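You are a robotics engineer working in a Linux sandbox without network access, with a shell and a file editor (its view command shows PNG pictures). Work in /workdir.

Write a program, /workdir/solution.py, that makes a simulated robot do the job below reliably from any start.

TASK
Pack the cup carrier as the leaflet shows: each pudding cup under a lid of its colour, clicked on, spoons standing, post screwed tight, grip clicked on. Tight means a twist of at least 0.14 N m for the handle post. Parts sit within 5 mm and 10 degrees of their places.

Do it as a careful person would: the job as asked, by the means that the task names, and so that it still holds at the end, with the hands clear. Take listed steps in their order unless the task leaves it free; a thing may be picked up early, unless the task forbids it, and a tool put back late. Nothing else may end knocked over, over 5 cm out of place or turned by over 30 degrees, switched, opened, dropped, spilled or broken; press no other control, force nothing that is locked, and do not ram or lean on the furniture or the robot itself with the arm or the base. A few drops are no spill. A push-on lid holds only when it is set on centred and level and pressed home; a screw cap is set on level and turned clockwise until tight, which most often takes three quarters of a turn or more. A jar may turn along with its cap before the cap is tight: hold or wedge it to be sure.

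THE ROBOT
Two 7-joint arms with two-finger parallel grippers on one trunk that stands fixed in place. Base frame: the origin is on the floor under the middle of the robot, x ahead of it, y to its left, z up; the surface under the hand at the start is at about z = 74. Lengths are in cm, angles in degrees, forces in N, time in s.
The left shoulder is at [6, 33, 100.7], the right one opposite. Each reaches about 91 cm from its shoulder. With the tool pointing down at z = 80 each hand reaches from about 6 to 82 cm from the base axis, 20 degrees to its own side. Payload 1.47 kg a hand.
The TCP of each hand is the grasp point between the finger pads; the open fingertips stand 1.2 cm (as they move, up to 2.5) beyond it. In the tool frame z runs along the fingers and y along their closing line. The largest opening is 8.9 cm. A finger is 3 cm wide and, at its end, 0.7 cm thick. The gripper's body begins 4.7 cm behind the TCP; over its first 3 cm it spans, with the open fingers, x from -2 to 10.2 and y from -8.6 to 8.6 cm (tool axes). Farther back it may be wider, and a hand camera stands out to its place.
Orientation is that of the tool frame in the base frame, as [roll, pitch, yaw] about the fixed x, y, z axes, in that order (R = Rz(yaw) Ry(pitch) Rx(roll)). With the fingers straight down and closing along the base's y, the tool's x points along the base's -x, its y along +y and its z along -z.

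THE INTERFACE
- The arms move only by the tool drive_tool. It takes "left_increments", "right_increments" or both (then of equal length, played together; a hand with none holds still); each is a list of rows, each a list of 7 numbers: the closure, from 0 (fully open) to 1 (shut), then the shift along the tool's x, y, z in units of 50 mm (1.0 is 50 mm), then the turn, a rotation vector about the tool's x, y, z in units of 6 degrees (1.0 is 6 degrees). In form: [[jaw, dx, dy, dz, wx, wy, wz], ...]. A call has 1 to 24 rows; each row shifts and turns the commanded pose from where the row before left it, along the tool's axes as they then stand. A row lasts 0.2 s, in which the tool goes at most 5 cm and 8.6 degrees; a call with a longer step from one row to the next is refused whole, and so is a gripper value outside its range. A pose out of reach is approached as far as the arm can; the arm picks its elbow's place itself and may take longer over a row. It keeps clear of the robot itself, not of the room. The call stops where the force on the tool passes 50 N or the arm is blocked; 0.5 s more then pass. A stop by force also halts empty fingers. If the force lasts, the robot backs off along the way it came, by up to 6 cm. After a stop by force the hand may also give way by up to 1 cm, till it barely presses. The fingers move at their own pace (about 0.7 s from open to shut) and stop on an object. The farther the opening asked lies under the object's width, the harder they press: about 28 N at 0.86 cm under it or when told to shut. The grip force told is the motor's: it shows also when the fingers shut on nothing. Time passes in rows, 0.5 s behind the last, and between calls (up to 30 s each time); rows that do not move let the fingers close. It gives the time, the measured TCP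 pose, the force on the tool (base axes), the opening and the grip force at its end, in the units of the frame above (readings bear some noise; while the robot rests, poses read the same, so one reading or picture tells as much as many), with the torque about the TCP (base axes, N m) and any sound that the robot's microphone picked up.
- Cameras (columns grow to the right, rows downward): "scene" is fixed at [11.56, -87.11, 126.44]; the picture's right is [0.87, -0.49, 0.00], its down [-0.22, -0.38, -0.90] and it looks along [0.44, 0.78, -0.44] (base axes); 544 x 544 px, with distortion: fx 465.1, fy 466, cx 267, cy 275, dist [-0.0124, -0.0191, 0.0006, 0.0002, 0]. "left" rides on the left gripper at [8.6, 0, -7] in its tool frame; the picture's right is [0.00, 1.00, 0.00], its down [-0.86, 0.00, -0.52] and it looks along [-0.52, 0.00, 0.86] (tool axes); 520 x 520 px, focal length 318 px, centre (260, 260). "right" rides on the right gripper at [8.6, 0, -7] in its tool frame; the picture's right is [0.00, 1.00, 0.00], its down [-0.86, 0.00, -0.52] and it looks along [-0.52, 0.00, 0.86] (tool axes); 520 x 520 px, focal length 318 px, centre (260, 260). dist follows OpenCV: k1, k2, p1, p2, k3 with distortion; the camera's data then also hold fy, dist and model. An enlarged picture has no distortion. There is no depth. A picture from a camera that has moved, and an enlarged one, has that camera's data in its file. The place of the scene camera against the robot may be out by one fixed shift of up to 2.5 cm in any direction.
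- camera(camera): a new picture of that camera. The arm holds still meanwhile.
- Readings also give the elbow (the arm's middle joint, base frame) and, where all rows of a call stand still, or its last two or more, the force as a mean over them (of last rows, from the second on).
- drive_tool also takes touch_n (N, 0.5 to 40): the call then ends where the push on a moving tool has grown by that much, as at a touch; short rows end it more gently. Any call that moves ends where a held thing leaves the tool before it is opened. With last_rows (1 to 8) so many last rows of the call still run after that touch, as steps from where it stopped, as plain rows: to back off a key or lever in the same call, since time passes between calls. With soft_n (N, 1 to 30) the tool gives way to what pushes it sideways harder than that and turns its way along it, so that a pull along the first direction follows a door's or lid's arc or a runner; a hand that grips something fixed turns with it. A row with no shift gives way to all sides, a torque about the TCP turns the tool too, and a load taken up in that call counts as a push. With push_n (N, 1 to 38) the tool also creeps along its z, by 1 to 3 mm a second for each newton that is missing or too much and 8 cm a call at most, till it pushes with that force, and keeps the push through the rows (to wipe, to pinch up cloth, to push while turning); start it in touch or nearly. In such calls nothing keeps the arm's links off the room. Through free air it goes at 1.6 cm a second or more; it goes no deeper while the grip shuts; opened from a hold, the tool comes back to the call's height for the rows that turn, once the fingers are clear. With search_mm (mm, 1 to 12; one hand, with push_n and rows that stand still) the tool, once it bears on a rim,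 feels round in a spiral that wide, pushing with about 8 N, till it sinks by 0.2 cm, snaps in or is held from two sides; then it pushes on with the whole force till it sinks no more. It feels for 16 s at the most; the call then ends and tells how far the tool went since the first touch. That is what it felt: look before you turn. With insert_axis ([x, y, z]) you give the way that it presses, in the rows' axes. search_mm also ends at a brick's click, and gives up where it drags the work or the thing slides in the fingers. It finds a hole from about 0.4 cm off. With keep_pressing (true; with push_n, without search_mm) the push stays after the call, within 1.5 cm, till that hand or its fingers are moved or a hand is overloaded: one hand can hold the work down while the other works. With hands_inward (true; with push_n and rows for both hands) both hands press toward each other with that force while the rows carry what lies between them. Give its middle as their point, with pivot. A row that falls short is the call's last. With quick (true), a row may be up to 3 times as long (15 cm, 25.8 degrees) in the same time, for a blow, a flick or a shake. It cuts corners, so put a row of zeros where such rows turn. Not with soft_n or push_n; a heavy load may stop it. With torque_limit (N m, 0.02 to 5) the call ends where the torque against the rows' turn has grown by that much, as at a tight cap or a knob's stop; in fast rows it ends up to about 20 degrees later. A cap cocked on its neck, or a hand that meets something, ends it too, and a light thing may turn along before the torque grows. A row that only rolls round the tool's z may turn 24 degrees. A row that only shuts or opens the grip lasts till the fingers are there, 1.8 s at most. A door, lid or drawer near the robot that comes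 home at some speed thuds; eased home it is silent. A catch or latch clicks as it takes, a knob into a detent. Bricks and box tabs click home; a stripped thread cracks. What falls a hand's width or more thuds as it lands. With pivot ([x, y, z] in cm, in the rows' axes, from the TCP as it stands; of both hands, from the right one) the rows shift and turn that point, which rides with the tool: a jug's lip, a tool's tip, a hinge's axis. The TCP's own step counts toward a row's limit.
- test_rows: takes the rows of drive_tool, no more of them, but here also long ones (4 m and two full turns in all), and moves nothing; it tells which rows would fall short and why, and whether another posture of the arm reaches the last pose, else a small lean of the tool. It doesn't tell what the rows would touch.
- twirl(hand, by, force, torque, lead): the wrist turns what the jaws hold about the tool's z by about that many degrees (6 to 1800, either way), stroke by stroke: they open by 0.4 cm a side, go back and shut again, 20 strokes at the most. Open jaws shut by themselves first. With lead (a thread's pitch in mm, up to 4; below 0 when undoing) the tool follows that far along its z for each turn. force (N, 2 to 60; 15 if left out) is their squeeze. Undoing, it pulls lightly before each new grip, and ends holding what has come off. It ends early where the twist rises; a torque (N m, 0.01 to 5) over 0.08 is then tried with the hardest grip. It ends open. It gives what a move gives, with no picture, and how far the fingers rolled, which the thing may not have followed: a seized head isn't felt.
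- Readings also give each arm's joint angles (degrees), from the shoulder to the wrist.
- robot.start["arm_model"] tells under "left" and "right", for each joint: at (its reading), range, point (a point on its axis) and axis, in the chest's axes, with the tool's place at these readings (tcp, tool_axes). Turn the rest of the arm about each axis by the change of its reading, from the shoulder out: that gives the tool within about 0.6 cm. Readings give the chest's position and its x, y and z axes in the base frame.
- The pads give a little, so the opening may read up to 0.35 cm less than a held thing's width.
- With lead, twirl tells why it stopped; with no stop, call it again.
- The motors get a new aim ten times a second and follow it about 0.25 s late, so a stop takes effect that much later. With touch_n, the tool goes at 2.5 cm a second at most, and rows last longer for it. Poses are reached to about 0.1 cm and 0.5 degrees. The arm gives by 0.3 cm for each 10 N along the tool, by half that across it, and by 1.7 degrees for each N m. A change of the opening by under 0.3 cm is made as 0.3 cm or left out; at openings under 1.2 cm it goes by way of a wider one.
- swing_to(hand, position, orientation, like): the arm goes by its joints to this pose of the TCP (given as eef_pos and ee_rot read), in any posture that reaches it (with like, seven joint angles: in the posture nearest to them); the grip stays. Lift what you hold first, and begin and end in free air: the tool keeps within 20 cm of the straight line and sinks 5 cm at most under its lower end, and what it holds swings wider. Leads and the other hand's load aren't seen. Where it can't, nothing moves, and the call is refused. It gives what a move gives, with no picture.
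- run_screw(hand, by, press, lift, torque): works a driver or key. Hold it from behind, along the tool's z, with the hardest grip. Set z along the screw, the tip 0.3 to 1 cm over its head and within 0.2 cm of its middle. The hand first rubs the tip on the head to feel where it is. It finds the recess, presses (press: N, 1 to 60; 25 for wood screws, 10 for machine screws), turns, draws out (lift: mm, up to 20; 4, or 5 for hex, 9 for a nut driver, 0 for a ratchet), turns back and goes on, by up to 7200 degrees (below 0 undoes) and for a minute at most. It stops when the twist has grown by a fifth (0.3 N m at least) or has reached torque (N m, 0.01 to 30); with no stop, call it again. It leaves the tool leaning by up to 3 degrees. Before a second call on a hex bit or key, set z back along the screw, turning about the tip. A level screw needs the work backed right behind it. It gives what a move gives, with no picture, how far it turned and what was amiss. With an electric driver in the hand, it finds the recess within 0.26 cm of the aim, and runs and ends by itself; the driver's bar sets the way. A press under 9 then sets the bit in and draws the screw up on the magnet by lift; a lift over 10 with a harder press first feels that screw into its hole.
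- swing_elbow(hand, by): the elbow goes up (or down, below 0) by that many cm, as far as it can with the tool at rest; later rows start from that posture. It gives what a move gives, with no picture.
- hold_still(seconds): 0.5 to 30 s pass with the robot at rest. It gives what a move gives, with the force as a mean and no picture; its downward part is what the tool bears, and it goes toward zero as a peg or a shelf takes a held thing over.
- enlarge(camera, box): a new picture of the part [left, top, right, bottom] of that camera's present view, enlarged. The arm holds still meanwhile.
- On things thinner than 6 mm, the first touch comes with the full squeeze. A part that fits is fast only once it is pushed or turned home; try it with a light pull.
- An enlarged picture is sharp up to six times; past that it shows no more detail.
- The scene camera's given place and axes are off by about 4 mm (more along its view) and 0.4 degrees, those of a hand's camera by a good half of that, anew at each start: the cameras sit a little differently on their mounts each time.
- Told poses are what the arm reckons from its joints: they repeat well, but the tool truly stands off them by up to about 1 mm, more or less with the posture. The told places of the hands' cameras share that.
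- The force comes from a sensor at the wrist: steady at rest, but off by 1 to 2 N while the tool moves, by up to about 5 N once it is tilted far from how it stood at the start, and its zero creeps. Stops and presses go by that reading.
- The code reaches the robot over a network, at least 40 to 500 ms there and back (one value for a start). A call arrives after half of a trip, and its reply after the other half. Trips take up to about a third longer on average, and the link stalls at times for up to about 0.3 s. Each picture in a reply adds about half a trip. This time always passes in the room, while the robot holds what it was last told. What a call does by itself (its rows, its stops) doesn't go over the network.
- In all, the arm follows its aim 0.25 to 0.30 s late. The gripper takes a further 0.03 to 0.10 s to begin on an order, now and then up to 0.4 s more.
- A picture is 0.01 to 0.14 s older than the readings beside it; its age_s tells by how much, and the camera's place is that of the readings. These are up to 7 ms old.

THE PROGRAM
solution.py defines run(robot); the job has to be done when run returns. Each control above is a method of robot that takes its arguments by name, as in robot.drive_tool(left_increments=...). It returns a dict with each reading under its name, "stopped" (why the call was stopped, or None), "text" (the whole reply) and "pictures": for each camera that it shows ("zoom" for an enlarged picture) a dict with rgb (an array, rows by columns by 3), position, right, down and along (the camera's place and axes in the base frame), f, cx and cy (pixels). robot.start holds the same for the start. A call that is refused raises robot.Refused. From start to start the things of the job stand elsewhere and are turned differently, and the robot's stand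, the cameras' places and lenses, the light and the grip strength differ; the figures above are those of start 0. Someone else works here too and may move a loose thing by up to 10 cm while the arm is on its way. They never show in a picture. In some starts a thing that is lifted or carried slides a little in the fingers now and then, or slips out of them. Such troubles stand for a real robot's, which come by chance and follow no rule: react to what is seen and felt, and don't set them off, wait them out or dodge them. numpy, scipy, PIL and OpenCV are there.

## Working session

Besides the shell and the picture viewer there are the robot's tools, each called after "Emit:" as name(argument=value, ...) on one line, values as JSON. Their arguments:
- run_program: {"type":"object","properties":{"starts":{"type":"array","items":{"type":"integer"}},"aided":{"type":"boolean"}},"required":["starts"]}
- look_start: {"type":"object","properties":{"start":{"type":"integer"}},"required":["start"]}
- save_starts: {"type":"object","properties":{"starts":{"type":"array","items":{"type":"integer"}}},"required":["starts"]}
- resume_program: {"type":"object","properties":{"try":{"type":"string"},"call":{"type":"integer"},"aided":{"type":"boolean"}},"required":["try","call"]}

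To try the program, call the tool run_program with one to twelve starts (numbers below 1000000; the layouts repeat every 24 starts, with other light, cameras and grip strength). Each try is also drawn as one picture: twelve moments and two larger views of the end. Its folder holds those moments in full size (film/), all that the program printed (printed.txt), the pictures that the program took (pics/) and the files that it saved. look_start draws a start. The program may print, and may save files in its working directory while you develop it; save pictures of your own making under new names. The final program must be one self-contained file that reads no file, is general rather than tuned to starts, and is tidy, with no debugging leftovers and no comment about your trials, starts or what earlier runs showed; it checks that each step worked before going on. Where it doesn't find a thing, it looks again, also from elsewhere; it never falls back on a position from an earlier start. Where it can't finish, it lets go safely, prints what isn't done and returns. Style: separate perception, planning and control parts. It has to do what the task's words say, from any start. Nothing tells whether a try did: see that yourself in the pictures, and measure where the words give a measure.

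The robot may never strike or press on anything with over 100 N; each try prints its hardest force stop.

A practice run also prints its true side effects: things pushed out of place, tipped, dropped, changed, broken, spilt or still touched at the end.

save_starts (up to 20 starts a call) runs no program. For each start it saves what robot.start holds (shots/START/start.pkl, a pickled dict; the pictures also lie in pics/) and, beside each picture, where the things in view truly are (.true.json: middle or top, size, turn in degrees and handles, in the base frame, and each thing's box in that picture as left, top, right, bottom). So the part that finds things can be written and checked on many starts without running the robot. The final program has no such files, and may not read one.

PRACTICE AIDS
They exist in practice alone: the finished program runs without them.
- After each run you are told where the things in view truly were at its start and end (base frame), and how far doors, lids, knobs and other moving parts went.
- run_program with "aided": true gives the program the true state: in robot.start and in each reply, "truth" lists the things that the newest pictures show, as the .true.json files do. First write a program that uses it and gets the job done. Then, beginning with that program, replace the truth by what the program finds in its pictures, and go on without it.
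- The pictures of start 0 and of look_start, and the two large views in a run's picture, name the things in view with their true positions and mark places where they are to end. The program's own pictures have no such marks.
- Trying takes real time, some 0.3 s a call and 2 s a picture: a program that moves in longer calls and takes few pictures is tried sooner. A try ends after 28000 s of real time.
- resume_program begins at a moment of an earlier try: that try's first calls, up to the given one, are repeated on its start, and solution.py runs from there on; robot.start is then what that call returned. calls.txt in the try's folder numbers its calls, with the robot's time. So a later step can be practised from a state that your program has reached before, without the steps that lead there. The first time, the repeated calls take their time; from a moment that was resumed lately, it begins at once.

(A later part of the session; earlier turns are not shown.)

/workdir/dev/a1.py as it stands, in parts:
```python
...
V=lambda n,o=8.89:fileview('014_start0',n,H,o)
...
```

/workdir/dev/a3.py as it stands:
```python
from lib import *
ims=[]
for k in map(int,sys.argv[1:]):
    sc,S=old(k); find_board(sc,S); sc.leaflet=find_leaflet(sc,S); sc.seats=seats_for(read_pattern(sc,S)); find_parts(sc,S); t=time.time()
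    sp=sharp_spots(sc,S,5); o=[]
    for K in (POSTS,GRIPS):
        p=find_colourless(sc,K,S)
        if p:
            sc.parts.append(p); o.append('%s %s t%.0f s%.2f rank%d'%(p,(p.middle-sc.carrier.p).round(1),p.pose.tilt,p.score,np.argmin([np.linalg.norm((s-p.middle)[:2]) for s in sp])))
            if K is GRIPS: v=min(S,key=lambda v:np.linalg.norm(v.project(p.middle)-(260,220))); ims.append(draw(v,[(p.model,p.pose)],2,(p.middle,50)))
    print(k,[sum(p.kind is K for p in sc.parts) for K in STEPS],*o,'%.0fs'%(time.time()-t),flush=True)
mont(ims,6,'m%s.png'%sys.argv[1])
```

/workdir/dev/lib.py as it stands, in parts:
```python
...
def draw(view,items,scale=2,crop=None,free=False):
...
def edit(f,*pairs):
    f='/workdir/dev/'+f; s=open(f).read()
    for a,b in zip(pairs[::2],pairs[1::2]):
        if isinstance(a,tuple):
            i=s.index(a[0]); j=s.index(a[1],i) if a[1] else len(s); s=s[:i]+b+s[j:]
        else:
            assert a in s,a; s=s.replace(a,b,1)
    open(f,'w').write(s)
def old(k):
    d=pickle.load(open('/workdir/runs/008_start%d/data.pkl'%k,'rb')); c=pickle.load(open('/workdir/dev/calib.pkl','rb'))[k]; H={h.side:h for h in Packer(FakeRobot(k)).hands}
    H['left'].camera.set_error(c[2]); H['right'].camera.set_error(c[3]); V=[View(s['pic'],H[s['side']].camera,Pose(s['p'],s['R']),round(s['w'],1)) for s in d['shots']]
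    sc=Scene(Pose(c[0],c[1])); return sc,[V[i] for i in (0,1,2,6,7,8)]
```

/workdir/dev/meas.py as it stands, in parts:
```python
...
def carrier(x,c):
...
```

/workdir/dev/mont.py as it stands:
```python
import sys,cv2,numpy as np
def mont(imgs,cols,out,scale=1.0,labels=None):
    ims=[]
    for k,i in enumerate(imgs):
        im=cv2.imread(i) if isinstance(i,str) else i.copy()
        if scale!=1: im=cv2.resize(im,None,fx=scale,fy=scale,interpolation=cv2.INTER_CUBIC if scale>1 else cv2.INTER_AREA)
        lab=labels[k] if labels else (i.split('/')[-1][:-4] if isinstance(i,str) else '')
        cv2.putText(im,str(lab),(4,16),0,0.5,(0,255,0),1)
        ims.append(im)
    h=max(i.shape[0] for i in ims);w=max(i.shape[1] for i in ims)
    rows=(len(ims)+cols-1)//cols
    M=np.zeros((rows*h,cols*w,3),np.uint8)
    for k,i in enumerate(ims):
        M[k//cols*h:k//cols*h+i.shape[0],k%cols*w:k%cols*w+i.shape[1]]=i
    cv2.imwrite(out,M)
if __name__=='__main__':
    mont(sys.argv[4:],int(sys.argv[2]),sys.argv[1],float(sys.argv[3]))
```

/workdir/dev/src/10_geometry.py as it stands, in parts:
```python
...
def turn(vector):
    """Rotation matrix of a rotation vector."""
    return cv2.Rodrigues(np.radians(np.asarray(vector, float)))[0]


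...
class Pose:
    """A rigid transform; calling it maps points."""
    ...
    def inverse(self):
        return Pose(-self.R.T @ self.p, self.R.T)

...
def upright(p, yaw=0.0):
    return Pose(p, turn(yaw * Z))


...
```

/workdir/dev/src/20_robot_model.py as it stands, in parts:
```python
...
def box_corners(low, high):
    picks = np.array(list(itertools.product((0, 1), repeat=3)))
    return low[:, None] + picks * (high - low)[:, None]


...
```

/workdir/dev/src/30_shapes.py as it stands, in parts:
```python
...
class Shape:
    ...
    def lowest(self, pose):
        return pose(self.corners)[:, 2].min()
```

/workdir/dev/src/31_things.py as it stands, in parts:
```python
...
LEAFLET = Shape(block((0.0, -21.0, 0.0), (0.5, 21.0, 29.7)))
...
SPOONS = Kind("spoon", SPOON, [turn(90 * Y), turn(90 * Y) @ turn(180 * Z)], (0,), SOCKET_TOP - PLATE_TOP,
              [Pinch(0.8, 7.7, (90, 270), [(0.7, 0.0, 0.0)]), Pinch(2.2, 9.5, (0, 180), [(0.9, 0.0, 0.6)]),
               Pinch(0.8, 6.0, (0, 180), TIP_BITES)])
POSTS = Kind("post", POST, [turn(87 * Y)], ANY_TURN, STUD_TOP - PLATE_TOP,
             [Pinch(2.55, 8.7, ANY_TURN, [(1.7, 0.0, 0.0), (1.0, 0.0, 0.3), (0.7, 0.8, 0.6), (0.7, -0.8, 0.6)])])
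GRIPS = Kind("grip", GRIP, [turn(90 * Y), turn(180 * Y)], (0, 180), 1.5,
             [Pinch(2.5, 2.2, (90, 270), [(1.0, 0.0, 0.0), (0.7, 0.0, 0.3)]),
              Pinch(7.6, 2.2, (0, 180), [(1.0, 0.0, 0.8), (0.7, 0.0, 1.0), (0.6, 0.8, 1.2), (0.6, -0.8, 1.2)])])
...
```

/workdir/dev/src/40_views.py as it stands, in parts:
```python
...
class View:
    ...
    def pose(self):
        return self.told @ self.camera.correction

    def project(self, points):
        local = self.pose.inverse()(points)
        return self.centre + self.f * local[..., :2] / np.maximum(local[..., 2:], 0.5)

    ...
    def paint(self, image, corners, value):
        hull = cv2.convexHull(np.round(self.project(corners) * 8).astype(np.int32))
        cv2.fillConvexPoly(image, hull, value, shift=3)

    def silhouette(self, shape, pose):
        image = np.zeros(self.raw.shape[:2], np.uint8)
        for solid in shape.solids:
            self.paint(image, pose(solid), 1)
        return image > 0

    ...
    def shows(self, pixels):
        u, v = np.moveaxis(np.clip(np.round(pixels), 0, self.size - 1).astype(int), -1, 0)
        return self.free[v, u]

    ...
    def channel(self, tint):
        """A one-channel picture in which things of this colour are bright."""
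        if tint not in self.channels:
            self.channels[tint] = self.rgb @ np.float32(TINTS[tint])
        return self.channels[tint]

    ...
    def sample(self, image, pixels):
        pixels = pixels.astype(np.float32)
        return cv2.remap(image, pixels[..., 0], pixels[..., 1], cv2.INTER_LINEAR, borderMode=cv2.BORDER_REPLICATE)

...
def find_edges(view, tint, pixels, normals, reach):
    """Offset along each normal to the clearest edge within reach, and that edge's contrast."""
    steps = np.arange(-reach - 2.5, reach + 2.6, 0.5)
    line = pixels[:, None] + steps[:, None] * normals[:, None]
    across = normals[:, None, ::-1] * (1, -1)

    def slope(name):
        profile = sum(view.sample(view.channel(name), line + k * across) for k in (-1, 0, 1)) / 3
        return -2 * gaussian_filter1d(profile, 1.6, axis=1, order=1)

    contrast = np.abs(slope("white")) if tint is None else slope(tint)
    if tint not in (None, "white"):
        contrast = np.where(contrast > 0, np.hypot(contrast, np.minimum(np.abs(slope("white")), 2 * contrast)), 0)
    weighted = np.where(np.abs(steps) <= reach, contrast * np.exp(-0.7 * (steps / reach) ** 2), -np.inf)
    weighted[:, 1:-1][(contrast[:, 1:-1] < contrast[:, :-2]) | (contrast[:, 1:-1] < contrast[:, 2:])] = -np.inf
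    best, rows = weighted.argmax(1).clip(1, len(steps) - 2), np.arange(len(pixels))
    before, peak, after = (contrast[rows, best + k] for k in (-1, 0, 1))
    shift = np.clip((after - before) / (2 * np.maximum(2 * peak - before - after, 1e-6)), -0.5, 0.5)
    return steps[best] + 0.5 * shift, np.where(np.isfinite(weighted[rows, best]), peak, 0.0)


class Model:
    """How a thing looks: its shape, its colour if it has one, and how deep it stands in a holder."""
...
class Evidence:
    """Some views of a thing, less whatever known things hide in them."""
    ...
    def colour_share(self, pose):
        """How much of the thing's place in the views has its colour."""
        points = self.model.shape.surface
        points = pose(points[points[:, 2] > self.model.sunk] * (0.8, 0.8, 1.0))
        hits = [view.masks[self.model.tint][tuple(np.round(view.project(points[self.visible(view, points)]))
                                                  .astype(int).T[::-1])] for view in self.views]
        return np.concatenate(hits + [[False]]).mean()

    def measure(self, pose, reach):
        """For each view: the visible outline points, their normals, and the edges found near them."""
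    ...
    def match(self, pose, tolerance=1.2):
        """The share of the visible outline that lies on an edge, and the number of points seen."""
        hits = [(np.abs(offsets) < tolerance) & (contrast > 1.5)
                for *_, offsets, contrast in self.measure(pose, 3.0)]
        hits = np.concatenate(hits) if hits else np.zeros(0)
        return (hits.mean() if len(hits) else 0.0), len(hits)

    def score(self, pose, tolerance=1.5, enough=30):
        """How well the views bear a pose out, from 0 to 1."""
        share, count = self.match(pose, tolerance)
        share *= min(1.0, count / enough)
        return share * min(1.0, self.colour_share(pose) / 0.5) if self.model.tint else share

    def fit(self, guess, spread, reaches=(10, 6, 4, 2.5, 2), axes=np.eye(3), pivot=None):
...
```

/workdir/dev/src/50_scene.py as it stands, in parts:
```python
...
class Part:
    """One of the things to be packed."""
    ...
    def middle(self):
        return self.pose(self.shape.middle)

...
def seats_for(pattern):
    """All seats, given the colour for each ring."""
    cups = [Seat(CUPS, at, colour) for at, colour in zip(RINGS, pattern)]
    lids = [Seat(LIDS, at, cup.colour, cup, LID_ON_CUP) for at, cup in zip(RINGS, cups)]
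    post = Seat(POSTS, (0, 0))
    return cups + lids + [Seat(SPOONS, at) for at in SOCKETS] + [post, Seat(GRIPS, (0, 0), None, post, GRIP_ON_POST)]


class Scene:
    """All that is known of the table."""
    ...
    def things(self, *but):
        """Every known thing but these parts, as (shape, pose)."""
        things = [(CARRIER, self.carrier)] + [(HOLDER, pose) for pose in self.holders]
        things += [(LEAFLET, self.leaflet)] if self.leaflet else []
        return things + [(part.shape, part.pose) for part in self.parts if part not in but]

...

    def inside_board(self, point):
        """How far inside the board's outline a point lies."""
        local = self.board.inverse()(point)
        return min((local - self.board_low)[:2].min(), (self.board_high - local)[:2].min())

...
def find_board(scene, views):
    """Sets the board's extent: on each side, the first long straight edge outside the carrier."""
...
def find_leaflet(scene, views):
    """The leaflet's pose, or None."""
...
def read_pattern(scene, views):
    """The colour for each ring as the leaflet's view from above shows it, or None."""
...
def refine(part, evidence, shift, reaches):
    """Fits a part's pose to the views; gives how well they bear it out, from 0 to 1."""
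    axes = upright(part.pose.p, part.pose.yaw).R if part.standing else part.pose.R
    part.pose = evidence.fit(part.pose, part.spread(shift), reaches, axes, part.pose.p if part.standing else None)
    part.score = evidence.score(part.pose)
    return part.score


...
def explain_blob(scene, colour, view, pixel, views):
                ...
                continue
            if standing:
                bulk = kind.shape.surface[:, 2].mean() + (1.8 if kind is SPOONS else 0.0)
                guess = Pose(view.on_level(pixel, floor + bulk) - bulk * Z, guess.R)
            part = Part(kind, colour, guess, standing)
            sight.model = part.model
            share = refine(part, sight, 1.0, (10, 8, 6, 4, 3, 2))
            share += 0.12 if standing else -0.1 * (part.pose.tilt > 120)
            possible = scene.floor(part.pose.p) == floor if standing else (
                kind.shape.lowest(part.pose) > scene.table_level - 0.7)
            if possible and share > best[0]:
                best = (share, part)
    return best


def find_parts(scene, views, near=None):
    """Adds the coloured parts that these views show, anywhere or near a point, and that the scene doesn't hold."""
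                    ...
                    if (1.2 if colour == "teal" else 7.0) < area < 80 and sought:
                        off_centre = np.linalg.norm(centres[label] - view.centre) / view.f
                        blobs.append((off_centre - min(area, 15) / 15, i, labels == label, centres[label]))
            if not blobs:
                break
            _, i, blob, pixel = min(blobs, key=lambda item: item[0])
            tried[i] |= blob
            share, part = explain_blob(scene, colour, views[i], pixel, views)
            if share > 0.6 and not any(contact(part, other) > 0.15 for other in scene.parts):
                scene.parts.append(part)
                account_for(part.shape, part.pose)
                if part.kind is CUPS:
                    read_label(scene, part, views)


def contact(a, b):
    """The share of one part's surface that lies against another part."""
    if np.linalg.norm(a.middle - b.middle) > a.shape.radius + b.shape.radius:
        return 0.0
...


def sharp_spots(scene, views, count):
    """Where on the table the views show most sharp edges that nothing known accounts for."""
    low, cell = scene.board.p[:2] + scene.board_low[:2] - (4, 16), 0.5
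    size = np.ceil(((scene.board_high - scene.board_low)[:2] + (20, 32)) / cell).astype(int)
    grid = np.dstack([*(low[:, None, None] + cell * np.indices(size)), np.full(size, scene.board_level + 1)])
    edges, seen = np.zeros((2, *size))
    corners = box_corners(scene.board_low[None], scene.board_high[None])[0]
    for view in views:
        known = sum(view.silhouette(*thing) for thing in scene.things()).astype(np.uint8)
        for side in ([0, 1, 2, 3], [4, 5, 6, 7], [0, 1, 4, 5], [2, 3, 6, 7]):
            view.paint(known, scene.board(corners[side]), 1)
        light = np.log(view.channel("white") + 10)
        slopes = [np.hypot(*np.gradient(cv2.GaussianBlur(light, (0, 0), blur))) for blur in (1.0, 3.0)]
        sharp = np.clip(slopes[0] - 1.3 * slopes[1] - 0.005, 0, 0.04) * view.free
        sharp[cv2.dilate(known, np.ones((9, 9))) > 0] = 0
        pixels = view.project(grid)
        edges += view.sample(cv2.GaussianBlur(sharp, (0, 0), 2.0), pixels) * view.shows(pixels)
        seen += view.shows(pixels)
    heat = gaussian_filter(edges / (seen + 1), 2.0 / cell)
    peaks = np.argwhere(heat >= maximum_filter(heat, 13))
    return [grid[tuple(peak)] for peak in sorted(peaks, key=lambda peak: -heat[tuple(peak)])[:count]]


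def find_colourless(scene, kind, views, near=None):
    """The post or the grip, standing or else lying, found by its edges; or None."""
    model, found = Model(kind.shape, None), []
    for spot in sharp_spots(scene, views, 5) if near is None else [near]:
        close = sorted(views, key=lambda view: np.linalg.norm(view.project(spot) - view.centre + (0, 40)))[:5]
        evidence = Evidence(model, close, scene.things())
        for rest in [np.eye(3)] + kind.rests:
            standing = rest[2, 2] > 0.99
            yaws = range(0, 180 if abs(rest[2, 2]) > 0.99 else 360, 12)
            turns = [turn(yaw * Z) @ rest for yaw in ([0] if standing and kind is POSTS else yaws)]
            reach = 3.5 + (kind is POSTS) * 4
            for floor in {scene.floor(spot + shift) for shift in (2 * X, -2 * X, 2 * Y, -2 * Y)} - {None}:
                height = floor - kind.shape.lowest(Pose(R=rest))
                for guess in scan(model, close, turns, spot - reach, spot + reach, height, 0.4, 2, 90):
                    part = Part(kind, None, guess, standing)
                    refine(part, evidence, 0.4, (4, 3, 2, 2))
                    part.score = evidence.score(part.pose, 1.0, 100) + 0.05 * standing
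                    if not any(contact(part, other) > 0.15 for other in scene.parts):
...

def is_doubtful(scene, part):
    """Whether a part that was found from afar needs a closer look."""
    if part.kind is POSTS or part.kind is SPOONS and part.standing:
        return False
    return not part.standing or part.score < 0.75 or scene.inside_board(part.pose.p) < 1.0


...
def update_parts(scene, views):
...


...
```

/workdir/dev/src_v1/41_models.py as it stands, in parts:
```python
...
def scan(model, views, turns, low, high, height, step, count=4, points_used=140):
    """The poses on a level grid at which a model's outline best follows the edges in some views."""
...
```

View /workdir/start0/pics/000_scene.png

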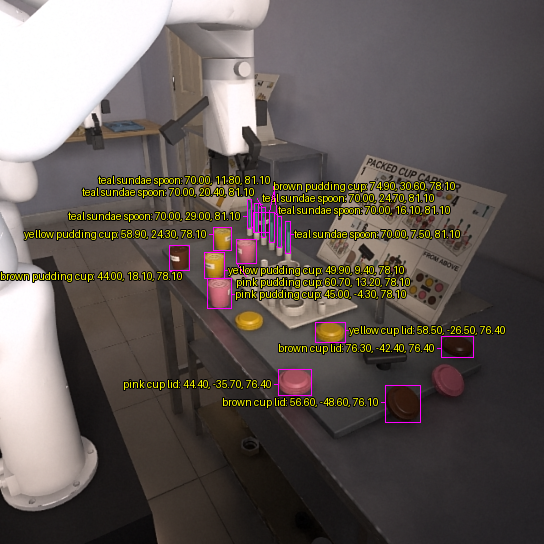

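```bash
cd /workdir/dev; cat > a4.py <<'E'
from lib import *
ims=[]
for k in map(int,sys.argv[1:]):
    sc,S=old(k)
    ims+= [S[1].raw[:,:,::-1],S[4].raw[:,:,::-1]]
mont(ims,4,'m.png')
E
python3 a4.py 0 2 4 13; ls ../shots; ls ../runs/014_start0 | head -20; head -c 1500 ../shots/4/pics/*scene*.true.json
```

```text
0
1
10
11
12
13
14
15
16
17
18
19
2
20
21
22
23
3
4
5
6
7
8
9
calls.txt
film
film.png
log.txt
pics
printed.txt
solution.py
{"time_s": 0.0, "things": [{"name": "yellow pudding cup", "centre": [64.9, 14.1, 78.1], "size": [5.1, 5.1, 5.0], "yaw": 179.0, "tilt": 0, "foot_top_z": [75.6, 80.6], "box": [167, 313, 198, 352]}, {"name": "teal sundae spoon", "centre": [70.0, 24.0, 81.1], "size": [2.2, 0.8, 11.1], "yaw": -90.0, "tilt": 0, "foot_top_z": [75.6, 86.7], "box": [110, 302, 121, 347]}, {"name": "pink pudding cup", "centre": [44.4, -2.6, 78.1], "size": [5.1, 5.1, 5.0], "yaw": 102.0, "tilt": 0, "foot_top_z": [75.6, 80.6], "box": [316, 300, 345, 336]}, {"name": "teal sundae spoon", "centre": [70.0, 19.7, 81.1], "size": [2.2, 0.8, 11.1], "yaw": -90.0, "tilt": 0, "foot_top_z": [75.6, 86.7], "box": [130, 292, 140, 343]}, {"name": "brown pudding cup", "centre": [44.2, 23.1, 78.1], "size": [5.1, 5.1, 5.0], "yaw": 55.0, "tilt": 0, "foot_top_z": [75.6, 80.6], "box": [249, 365, 287, 415]}, {"name": "teal sundae spoon", "centre": [70.0, 15.4, 81.1], "size": [2.2, 0.8, 11.1], "yaw": -90.0, "tilt": 0, "foot_top_z": [75.6, 86.7], "box": [148, 283, 158, 333]}, {"name": "brown pudding cup", "centre": [65.6, 26.9, 78.1], "size": [5.1, 5.1, 5.0], "yaw": -85.0, "tilt": 0, "foot_top_z": [75.6, 80.6], "box": [108, 343, 145, 389]}, {"name": "teal sundae spoon", "centre": [70.0, 11.1, 81.1], "size": [2.2, 0.8, 11.1], "yaw": -90.0, "tilt": 0, "foot_top_z": [75.6, 86.7], "box": [164, 276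, 172, 318]}, {"name": "yellow pudding cup", "centre": [75.4, 26.2, 78.1], "size": [5.1, 5.1, 5.0], "yaw": 137.0, "tilt": 0, "foot_top_z": [
```

View /workdir/dev/m.png

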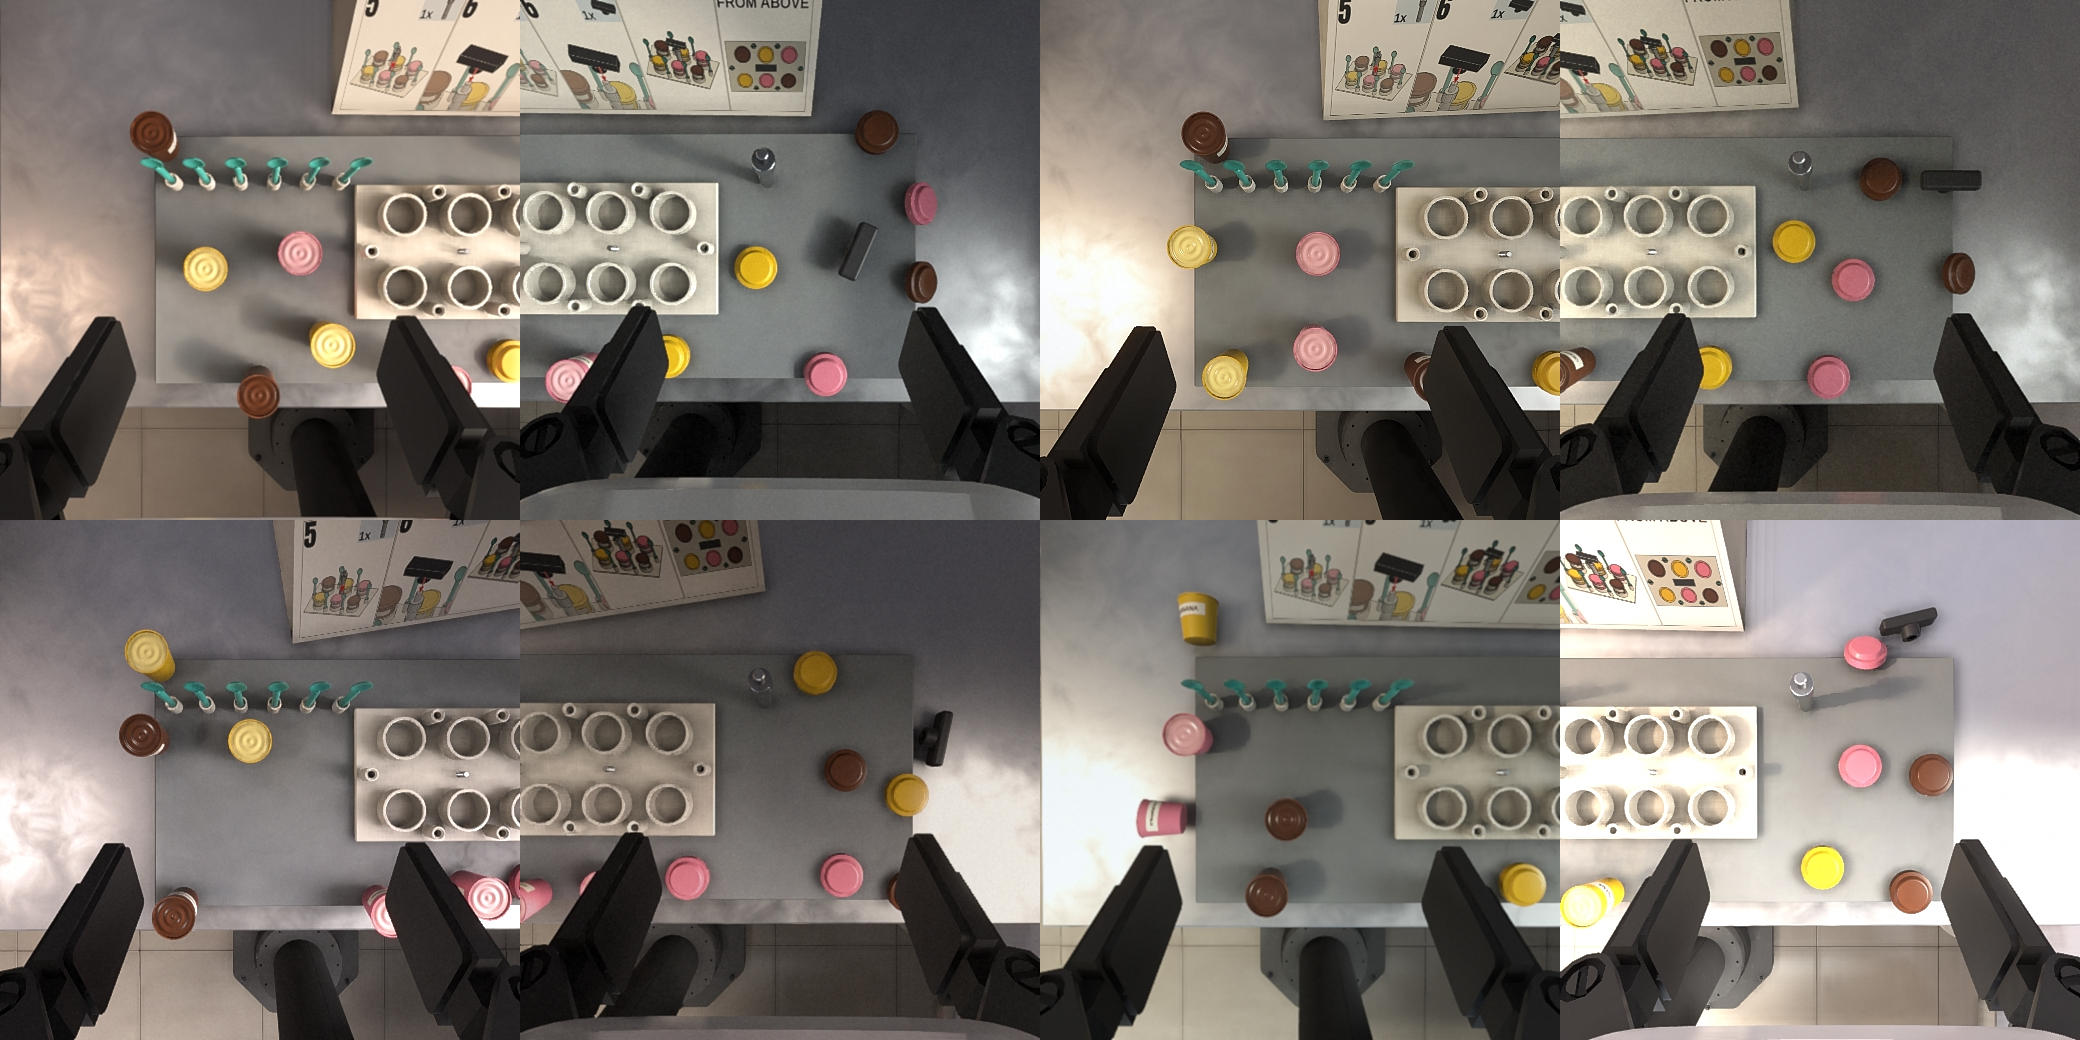

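```bash
cd /workdir/dev; cat > e2.py <<'E'
from lib import *
edit('src/50_scene.py',
("def sharp_spots","def is_doubtful"),'''def sharp_spots(scene, views, count):
    """Where on the table the views show most sharp edges that nothing known accounts for."""
    low, cell = scene.board.p[:2] + scene.board_low[:2] + (0.5, -16), 0.5
    size = np.ceil(((scene.board_high - scene.board_low)[:2] + (16, 32)) / cell).astype(int)
    grid = np.dstack([*(low[:, None, None] + cell * np.indices(size)), np.full(size, scene.board_level + 1)])
    edges, seen = np.zeros((2, *size))
    corners = box_corners(scene.board_low[None], scene.board_high[None])[0]
    near_side = box_corners(scene.board_low[None] - (5, 20, 0), (scene.board_high * Y + scene.board_low * X + 20 * Y)[None])[0]
    for view in views:
        known = sum(view.silhouette(*thing) for thing in scene.things()).astype(np.uint8)
        for side in (near_side, corners[[4, 5, 6, 7]], corners[[0, 1, 4, 5]], corners[[2, 3, 6, 7]]):
            view.paint(known, scene.board(side), 1)
        light = np.log(view.channel("white") + 10)
        slopes = [np.hypot(*np.gradient(cv2.GaussianBlur(light, (0, 0), blur))) for blur in (1.0, 3.0)]
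        sharp = np.clip(slopes[0] - 1.3 * slopes[1] - 0.005, 0, 0.04) * view.free
        sharp[cv2.dilate(known, np.ones((9, 9))) > 0] = 0
        pixels = view.project(grid)
        edges += view.sample(cv2.GaussianBlur(sharp, (0, 0), 2.0), pixels) * view.shows(pixels)
        seen += view.shows(pixels)
    heat = gaussian_filter(edges / (seen + 1), 2.0 / cell)
    peaks = np.argwhere(heat >= maximum_filter(heat, 13))
    return [grid[tuple(peak)] for peak in sorted(peaks, key=lambda peak: -heat[tuple(peak)])[:count]]


def colourless_at(scene, kind, views, rest, low, high, floor):
    """Candidates for the post or the grip resting in this way on this floor, between two corners."""
    model, standing = Model(kind.shape, None), rest[2, 2] > 0.99
    evidence = Evidence(model, views, scene.things())
    yaws = range(0, 360 if abs(rest[2, 2]) < 0.99 else 1 if kind is POSTS else 180, 12)
    height = floor - kind.shape.lowest(Pose(R=rest))
    for guess in scan(model, views, [turn(yaw * Z) @ rest for yaw in yaws], low, high, height,
                      0.3 if len(yaws) == 1 else 0.4, 6 if len(yaws) == 1 else 2, 90):
        part = Part(kind, None, guess, standing)
        refine(part, evidence, 0.4, (4, 3, 2, 2))
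        part.score = evidence.score(part.pose, 1.0, 100) + 0.05 * standing
        if scene.inside_board(part.middle + 1.5 * X) > 1.5 or part.middle[0] > scene.board.p[0]:
            if not any(contact(part, other) > 0.15 for other in scene.parts):
                yield part


def find_colourless(scene, kind, views, near=None):
    """The post or the grip, standing or else lying, found by its edges; or None."""
    found = []
    if kind is POSTS and near is None:
        found += colourless_at(scene, kind, views, np.eye(3), *scene.board([scene.board_low, scene.board_high]),
                               scene.board_level)
    for spot in sharp_spots(scene, views, 6) if near is None else [near]:
        if any(part.score > (0.5 if kind is POSTS else 0.75) for part in found):
            break
        close = sorted(views, key=lambda view: np.linalg.norm(view.pose.inverse()(spot) * (2, 2, 1)))[:5]
        floors = {scene.floor(spot + shift) for shift in (2 * X, -2 * X, 2 * Y, -2 * Y)} - {None}
        reach = 1 + kind.shape.radius * 0.8
        for rest, floor in itertools.product([np.eye(3)] + kind.rests, floors):
            found += colourless_at(scene, kind, close, rest, spot - reach, spot + reach, floor)
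    best = max(found, key=lambda part: part.score, default=None)
    return best if best and best.score > 0.5 else None


''')
E
python3 e2.py; (python3 a3.py 0 1 2 3 4 5 > a.out 2>&1 &  python3 a3.py 6 7 8 10 12 13; wait; cat a.out)
```

```text
6 [6, 6, 6, 1, 1] post [  9.  -20.    5.8] t0 s0.80 rank1 grip [ 11.7 -31.5   1.5] t0 s0.86 rank0 3s
7 [6, 6, 6, 1, 1] post [  9.  -20.1   5.8] t0 s0.77 rank1 grip [ 12.8 -26.4   1.5] t0 s0.82 rank0 3s
8 [6, 6, 6, 1, 1] post [  9.  -20.    5.8] t0 s0.68 rank1 grip [-11.1 -22.4   1.5] t0 s0.87 rank0 3s
10 [6, 6, 6, 1, 1] post [  9.  -20.    5.8] t0 s0.74 rank1 grip [ 18.7 -27.5  -0.2] t87 s0.84 rank0 3s
12 [6, 6, 6, 1, 1] post [  9.  -20.    5.8] t0 s0.79 rank1 grip [  7.3 -33.9   1.5] t0 s0.92 rank0 4s
13 [6, 6, 6, 1, 1] post [  9.  -20.    5.8] t0 s0.71 rank1 grip [ 19.6 -34.   -0.3] t87 s0.92 rank0 5s
0 [6, 6, 6, 1, 1] post [  9.  -20.    5.8] t0 s0.83 rank1 grip [ 18.3 -20.9   1.5] t0 s0.76 rank1 7s
1 [6, 6, 6, 1, 1] post [  9.  -20.    5.8] t0 s0.75 rank1 grip [  6.  -30.2   1.5] t0 s0.75 rank0 14s
2 [6, 6, 6, 1, 1] post [  9.  -20.    5.8] t0 s0.77 rank0 grip [  9.  -38.7   1.5] t0 s0.87 rank1 3s
3 [6, 6, 6, 1, 1] post [  9.  -19.9   5.8] t0 s0.75 rank1 grip [  6.8 -26.9   1.5] t0 s0.95 rank0 3s
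4 [6, 6, 6, 1, 1] post [  9.  -20.    5.8] t0 s0.80 rank1 grip [  4.3 -42.9  -0.5] t87 s0.87 rank0 3s
5 [6, 6, 6, 1, 1] post [  9.  -20.    5.8] t0 s0.70 rank0 grip [  4.8 -38.2   1.5] t0 s0.86 rank1 3s
```

```bash
cd /workdir/dev; cat > a4.py <<'E'
from lib import *
k=int(sys.argv[1]); sc,S=old(k); find_board(sc,S); sc.leaflet=find_leaflet(sc,S); sc.seats=seats_for(read_pattern(sc,S)); find_parts(sc,S); sc.parts.append(find_colourless(sc,POSTS,S))
ims=[]
for spot in sharp_spots(sc,S,6)[:2]:
    print('spot',spot-sc.carrier.p)
    close = sorted(S, key=lambda view: np.linalg.norm(view.pose.inverse()(spot) * (2, 2, 1)))[:5]
    for rest in [np.eye(3)]+GRIPS.rests:
        for p in colourless_at(sc,GRIPS,close,rest,spot-4.3,spot+4.3,sc.board_level):
            print(p.middle-sc.carrier.p,p.pose.tilt,p.score, [round(Evidence(p.model,[v]).match(p.pose,1.0)[0],2) for v in close])
            if p.score>.5: ims+=[draw(v,[(p.model,p.pose)],3,(p.middle,45)) for v in close[:3]]
mont(ims,6,'m.png')
E
python3 a4.py 0
```

```text
spot [ -0.39 -31.85   1.  ]
[ -0.27 -31.35   1.51] 0.0 0.46420118343195266 [np.float64(0.47), np.float64(0.38), np.float64(0.39), 0.0, 0.0]
[  0.78 -29.55   1.52] 0.0 0.322189349112426 [np.float64(0.38), np.float64(0.34), np.float64(0.11), 0.0, 0.0]
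[ -0.07 -30.81   2.16] 93.63925017992612 0.6613756613756614 [np.float64(0.69), np.float64(0.7), np.float64(0.59), 0.0, 0.0]
[ -0.59 -32.15   2.  ] 85.47540408985923 0.6810810810810811 [np.float64(0.69), np.float64(0.69), np.float64(0.66), 0.0, 0.0]
[  0.04 -29.17   1.96] 175.75340400786231 0.39800995024875624 [np.float64(0.56), np.float64(0.32), np.float64(0.32), 0.0, 0.0]
[ -0.4  -32.34   1.49] 179.03204243162398 0.2736318407960199 [np.float64(0.14), np.float64(0.24), np.float64(0.43), 0.0, 0.0]
spot [ 16.11 -23.35   1.  ]
[ 18.33 -19.16   1.52] 0.0 0.7581545064377683 [np.float64(0.82), np.float64(0.67), np.float64(0.64), np.float64(0.71), 0.0]
[ 15.89 -21.44   1.51] 0.0 0.5958715596330275 [np.float64(0.55), np.float64(0.61), np.float64(0.6), np.float64(0.37), 0.0]
[ 16.7  -20.54   1.32] 88.72024745418831 0.6386554621848739 [np.float64(0.61), np.float64(0.69), np.float64(0.63), np.float64(0.62), 0.0]
[ 15.34 -20.57   1.26] 91.34418048265746 0.5220883534136547 [np.float64(0.52), np.float64(0.57), np.float64(0.52), np.float64(0.46), 0.0]
[ 18.83 -21.24   1.77] 179.53144744949563 0.5482625482625483 [np.float64(0.56), np.float64(0.53), np.float64(0.53), np.float64(0.59), 0.0]
[ 18.88 -18.97   1.65] 178.2851501656805 0.5197132616487455 [np.float64(0.58), np.float64(0.44), np.float64(0.54), np.float64(0.51), 0.0]
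```

View /workdir/dev/m.png

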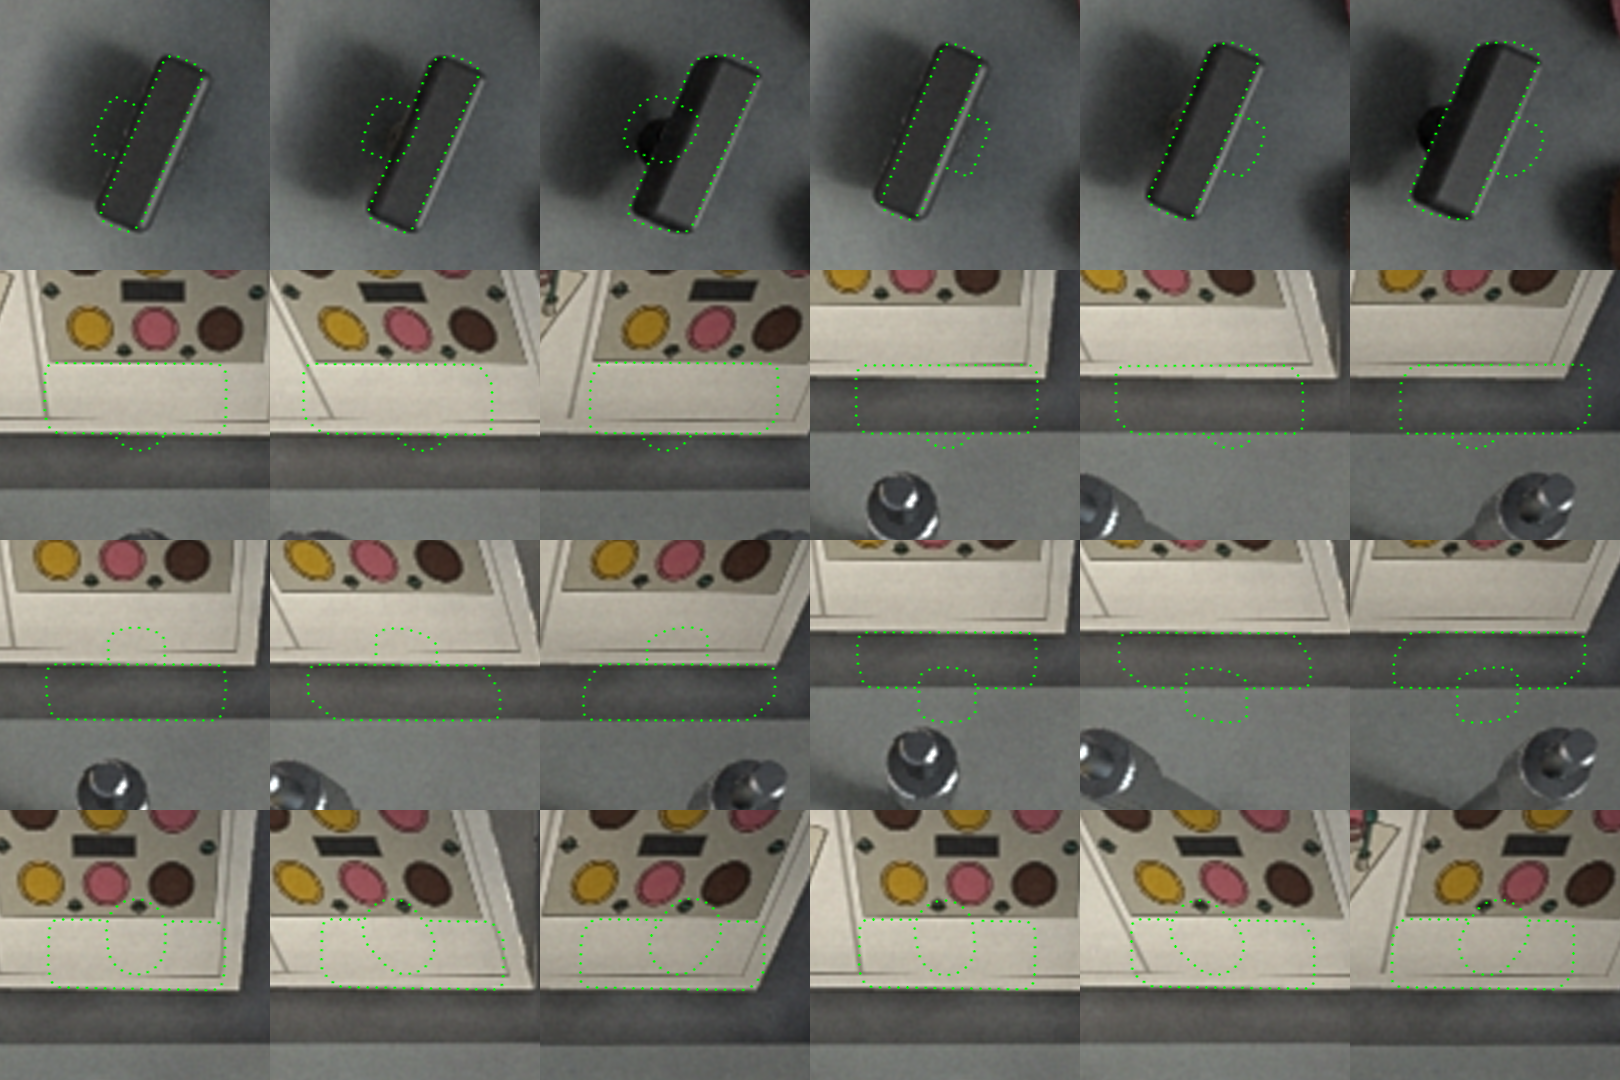

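```bash
cd /workdir/dev; cat a1.py; grep -n "camera" ../runs/014_start0/calls.txt | head -24 | tr '\n' ';'; head -5 ../runs/014_start0/log.txt | cut -c1-300
```

```text
from lib import *
H={h.side:h for h in Packer(FakeRobot(0)).hands}; H['left'].camera.set_error(np.array([.06,.27,-.35,-.1,-.69,-.2])); H['right'].camera.set_error(np.array([.12,.03,.24,-.01,.1,.11]))
V=lambda n,o=8.89:fileview('014_start0',n,H,o)
if __name__=='__main__':
  ims=[]
  for n,c,col,yaw in ((83,(60.7,13.2),'pink',-120),(87,(58.9,24.3),'yellow',56),(93,(44,18.1),'brown',-85),(133,(65.6,-16),'pink',-81)):
    v=V(n); z=76.4 if n>100 else 75.6
    p=Part(CUPS,col,upright((*c,z),yaw+90),True); refine(p,Evidence(p.model,[v]),.3,(6,4,2))
    ims.append(cv2.resize(draw(v,[],2,(p.middle,70)),(300,300)))
    A,Hh=np.meshgrid(np.radians(np.arange(90,270,.6)),np.arange(5,0,-5/120)); R=1.99+.46*Hh/4.85
    u=v.sample(v.raw[:,:,::-1].copy(),v.project(p.pose(np.stack([R*np.cos(A),R*np.sin(A),Hh],2))))
    for a in range(0,300,25): u[:6,a]=(0,255,0)
    ims[-1]=np.vstack([ims[-1],u])
  for n in (497,523,445,467): ims.append(cv2.resize(V(n).raw[:,:,::-1],(300,300),interpolation=cv2.INTER_AREA))
  mont(ims,4,'m.png'); im=cv2.imread('m.png'); cv2.imwrite('m1.png',im[:720])
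5:5 14.8 s camera;10:10 27.6 s camera;12:12 32.8 s camera;14:14 37.0 s camera;17:17 43.6 s camera;19:19 46.1 s camera;21:21 48.7 s camera;23:23 51.2 s camera;25:25 53.8 s camera;27:27 56.3 s camera;31:31 67.5 s camera;33:33 72.5 s camera;35:35 77.4 s camera;37:37 82.0 s camera;39:39 84.5 s camera;41:41 87.1 s camera;43:43 89.7 s camera;45:45 92.3 s camera;47:47 94.8 s camera;50:50 133.0 s camera;53:53 140.5 s camera;56:56 148.8 s camera;59:59 156.8 s camera;61:61 162.9 s camera;   7   feel short 1.94 lateral [ 0.05 -0.02] F [0.3 0.1 0.9]
  47 calibrated [61.04 -8.   75.58] y0.1 (array([ 0.06,  0.27, -0.35]), array([-0.1 , -0.69, -0.2 ])) (array([0.12, 0.03, 0.24]), array([-0.01,  0.1 ,  0.11]))
  47   forget grip[21.5 20.4 79.5] t22 y-2 s0.63 LYING
  47   forget grip[21.2 12.5 79.1] t22 y2 s0.63 LYING
  47   forget grip[ 21.7 -13.9  79.8] t24 y1 s0.63 LYING
```

```bash
cd /workdir/dev; cat > e2.py <<'E'
from lib import *
edit('src/40_views.py',
'''    weighted = np.where(np.abs(steps) <= reach, contrast * np.exp(-0.7 * (steps / reach) ** 2), -np.inf)
''','''    strength = np.tanh(contrast / 2.5) if tint is None else contrast  # glints are not to outshine an outline
    weighted = np.where(np.abs(steps) <= reach, strength * np.exp(-0.7 * (steps / reach) ** 2), -np.inf)
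''',
'''    def score(self, pose, tolerance=1.5, enough=30):
        """How well the views bear a pose out, from 0 to 1."""
        share, count = self.match(pose, tolerance)
        share *= min(1.0, count / enough)
        return share * min(1.0, self.colour_share(pose) / 0.5) if self.model.tint else share
''','''    def match_all_round(self, pose, tolerance):
        """Like match, but edges of all directions count alike, so that two straight lines are not enough."""
        hits, seen = np.zeros((2, 3))
        for _, _, normals, offsets, contrast in self.measure(pose, 3.0):
            doubled = (normals @ (1, 1j)) ** 2
            groups = np.minimum(np.abs(np.angle(doubled / doubled.mean(), deg=True)) // 60, 2).astype(int)
            hits += np.bincount(groups, (np.abs(offsets) < tolerance) & (contrast > 1.5), 3)
            seen += np.bincount(groups, minlength=3)
        return np.mean((hits + 0.5) / (seen + 2)), seen.sum()

    def score(self, pose, tolerance=1.5, enough=30):
        """How well the views bear a pose out, from 0 to 1."""
        share, count = (self.match if self.model.tint else self.match_all_round)(pose, tolerance)
        share *= min(1.0, count / enough)
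        return share * min(1.0, self.colour_share(pose) / 0.5) if self.model.tint else share
''')
edit('src/50_scene.py',
'''        if scene.inside_board(part.middle + 1.5 * X) > 1.5 or part.middle[0] > scene.board.p[0]:
            if not any(contact(part, other) > 0.15 for other in scene.parts):
                yield part
''','''        if scene.has_room_for(part):
            yield part
''',
'''    def inside_board(self''','''    def has_room_for(self, part):
        """Whether a part that seems to be seen could really be there."""
        points = part.pose(part.shape.corners)
        behind, across, _ = self.leaflet.inverse()(points).T
        if ((behind > 0.3) & (np.abs(across) < LEAFLET.corners[:, 1].max() - 0.5)).any():
            return False
        if part.standing and abs((self.floor(part.pose.p) or 0.0) - part.pose.p[2]) > 0.1:
            return False
        return points[:, 2].min() > self.table_level - 0.7 and all(contact(part, other) < 0.15 for other in self.parts)

    def inside_board(self''',
'''            possible = scene.floor(part.pose.p) == floor if standing else (
                kind.shape.lowest(part.pose) > scene.table_level - 0.7)
            if possible and share > best[0]:
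''','''            if share > best[0] and scene.has_room_for(part):
''',
'''            if share > 0.6 and not any(contact(part, other) > 0.15 for other in scene.parts):
''','''            if share > 0.6:
''',
'''    near_side = box_corners(scene.board_low[None] - (5, 20, 0), (scene.board_high * Y + scene.board_low * X + 20 * Y)[None])[0]
''','''    near_side = corners[:4].repeat(2, 0) * (1, 1.5, 1) - np.tile([[0, 0, 0], [5, 0, 0]], (4, 1))
''')
E
python3 e2.py; cat >> a3.py <<'E'
E
(python3 a3.py 0 1 2 3 4 5 > a.out 2>&1 &  python3 a3.py 6 7 8 10 12 13; wait; cat a.out); python3 a4.py 0 | cut -c1-70
cat > a5.py <<'E'
from a1 import *
S=[V(n) for n in (17,19,21,23,25,27,37,39,41,43,45,47)]
sc=Scene(upright((61.04,-8,75.58),.1)); find_board(sc,S); sc.leaflet=find_leaflet(sc,S); sc.seats=seats_for(read_pattern(sc,S)); t=time.time(); update_parts(sc,S); print(time.time()-t)
for p in sc.parts: print(p,p.middle,round(p.score,2),p.standing,round(p.pose.yaw))
p=sc.parts[-1]; mont([draw(v,[(p.model,p.pose)],3,(p.middle,45)) for v in S[:6]],6,'m.png')
E
python3 a5.py | tail -4
```

```text
6 [6, 6, 6, 1, 1] post [  9.  -20.    5.8] t0 s0.78 rank1 grip [ 11.7 -31.5   1.5] t0 s0.85 rank0 4s
7 [6, 6, 6, 1, 1] post [  9.  -20.1   5.8] t0 s0.75 rank1 grip [ 12.8 -26.4   1.5] t0 s0.77 rank0 4s
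8 [6, 6, 6, 1, 1] post [  9.  -20.    5.8] t0 s0.66 rank1 grip [-11.1 -22.4   1.5] t0 s0.80 rank0 3s
10 [6, 6, 6, 1, 1] post [  9.  -20.    5.8] t0 s0.71 rank1 grip [ 18.7 -27.5  -0.2] t87 s0.78 rank0 3s
12 [6, 6, 6, 1, 1] post [  9.  -20.    5.8] t0 s0.77 rank1 grip [  7.3 -33.9   1.5] t0 s0.83 rank0 3s
13 [6, 6, 6, 1, 1] post [  9.  -20.    5.8] t0 s0.68 rank1 grip [ 19.6 -34.   -0.3] t87 s0.85 rank0 3s
0 [6, 6, 6, 1, 1] post [  9.  -20.    5.8] t0 s0.79 rank1 grip [ -0.3 -31.4   1.5] t0 s0.74 rank0 16s
1 [6, 6, 6, 1, 1] post [  9.  -20.    5.8] t0 s0.73 rank1 grip [  6.  -30.2   1.5] t0 s0.84 rank0 5s
2 [6, 6, 6, 1, 1] post [  9.  -20.    5.8] t0 s0.78 rank0 grip [  9.  -38.7   1.5] t0 s0.79 rank1 5s
3 [6, 6, 6, 1, 1] post [  9.  -19.9   5.8] t0 s0.77 rank1 grip [  6.8 -26.9   1.5] t0 s0.89 rank0 3s
4 [6, 6, 6, 1, 1] post [  9.  -20.    5.8] t0 s0.75 rank1 grip [  4.3 -42.9  -0.5] t87 s0.80 rank0 3s
5 [6, 6, 6, 1, 1] post [  9.  -20.    5.8] t0 s0.68 rank0 grip [  4.8 -38.2   1.5] t0 s0.63 rank1 11s
spot [ -0.39 -31.85   1.  ]
[ -0.3  -31.44   1.51] 0.0 0.6487133469052467 [np.float64(0.66), np.fl
[  0.6  -29.48   1.52] 0.0 0.26660456187895215 [np.float64(0.42), np.f
[ -0.11 -30.93   1.94] 88.88230118706477 0.5614695530990174 [np.float6
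[ -0.6  -32.19   1.95] 86.87596893029477 0.5803872053872053 [np.float6
[  0.04 -29.16   1.97] 175.95465580276803 0.34746701923215856 [np.floa
[ -0.37 -32.51   1.44] 178.71939043122657 0.32277676027676033 [np.floa
spot [ 16.11 -23.35   1.  ]
[ 16.7  -20.55   1.31] 88.71372645827765 0.35024987629886195 [np.float
[ 15.34 -20.58   1.26] 91.34807707379437 0.313560157790927 [np.float64
spoon [69.4  25.13 83.96] 0.73 False 0
spoon [69.65 12.56 82.97] 0.6 False -3
spoon [69.81  8.22 81.71] 0.64 False 5
grip [ 60.94 -39.83  77.09] 0.54 True 62
```

```bash
cd /workdir/dev; cat >> a5.py <<'E'
ims=[]
for y in (29,20.4,11.8):
    for v in S[6:12:2]:
        p=Part(SPOONS,'teal',upright((70,y,75.58),0),True); ims.append(draw(v,[(p.model,p.pose)],3,(p.middle,45)))
    e=Evidence(p.model,S,sc.things()[:2]); print(e.match(p.pose,1.5),e.colour_share(p.pose), refine(p,e,1.0,(10,8,6,4,3,2)),p.pose.p)
p=sc.parts[-1]; mont(ims+[draw(v,[(p.model,p.pose)],3,(p.middle,45)) for v in S[1:4]],6,'m.png')
E
python3 a5.py | tail -14
```

```text
yellow cup [58.54 25.02 78.97] 0.98 False 148
yellow cup [49.64 10.09 78.72] 0.71 False -4
brown cup [43.74 18.74 78.66] 0.81 False 2
brown lid [ 56.91 -49.25  75.75] 0.97 False -74
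brown lid [ 76.5  -43.02  76.37] 0.92 True 0
spoon [69.71 16.82 82.1 ] 0.77 False 1
spoon [69.49 20.91 83.4 ] 0.72 False 0
spoon [69.4  25.13 83.96] 0.73 False 0
spoon [69.65 12.56 82.97] 0.6 False -3
spoon [69.81  8.22 81.71] 0.64 False 5
grip [ 60.94 -39.83  77.09] 0.54 True 62
(np.float64(0.09774436090225563), 133) 0.3701188455008489 0.7479674796747967 [69.8  29.72 75.58]
(np.float64(0.08021390374331551), 187) 0.40892193308550184 0.7616580310880829 [69.72 21.13 75.58]
(np.float64(0.19327731092436976), 238) 0.4419291338582677 0.652542372881356 [69.78 12.54 75.58]
```

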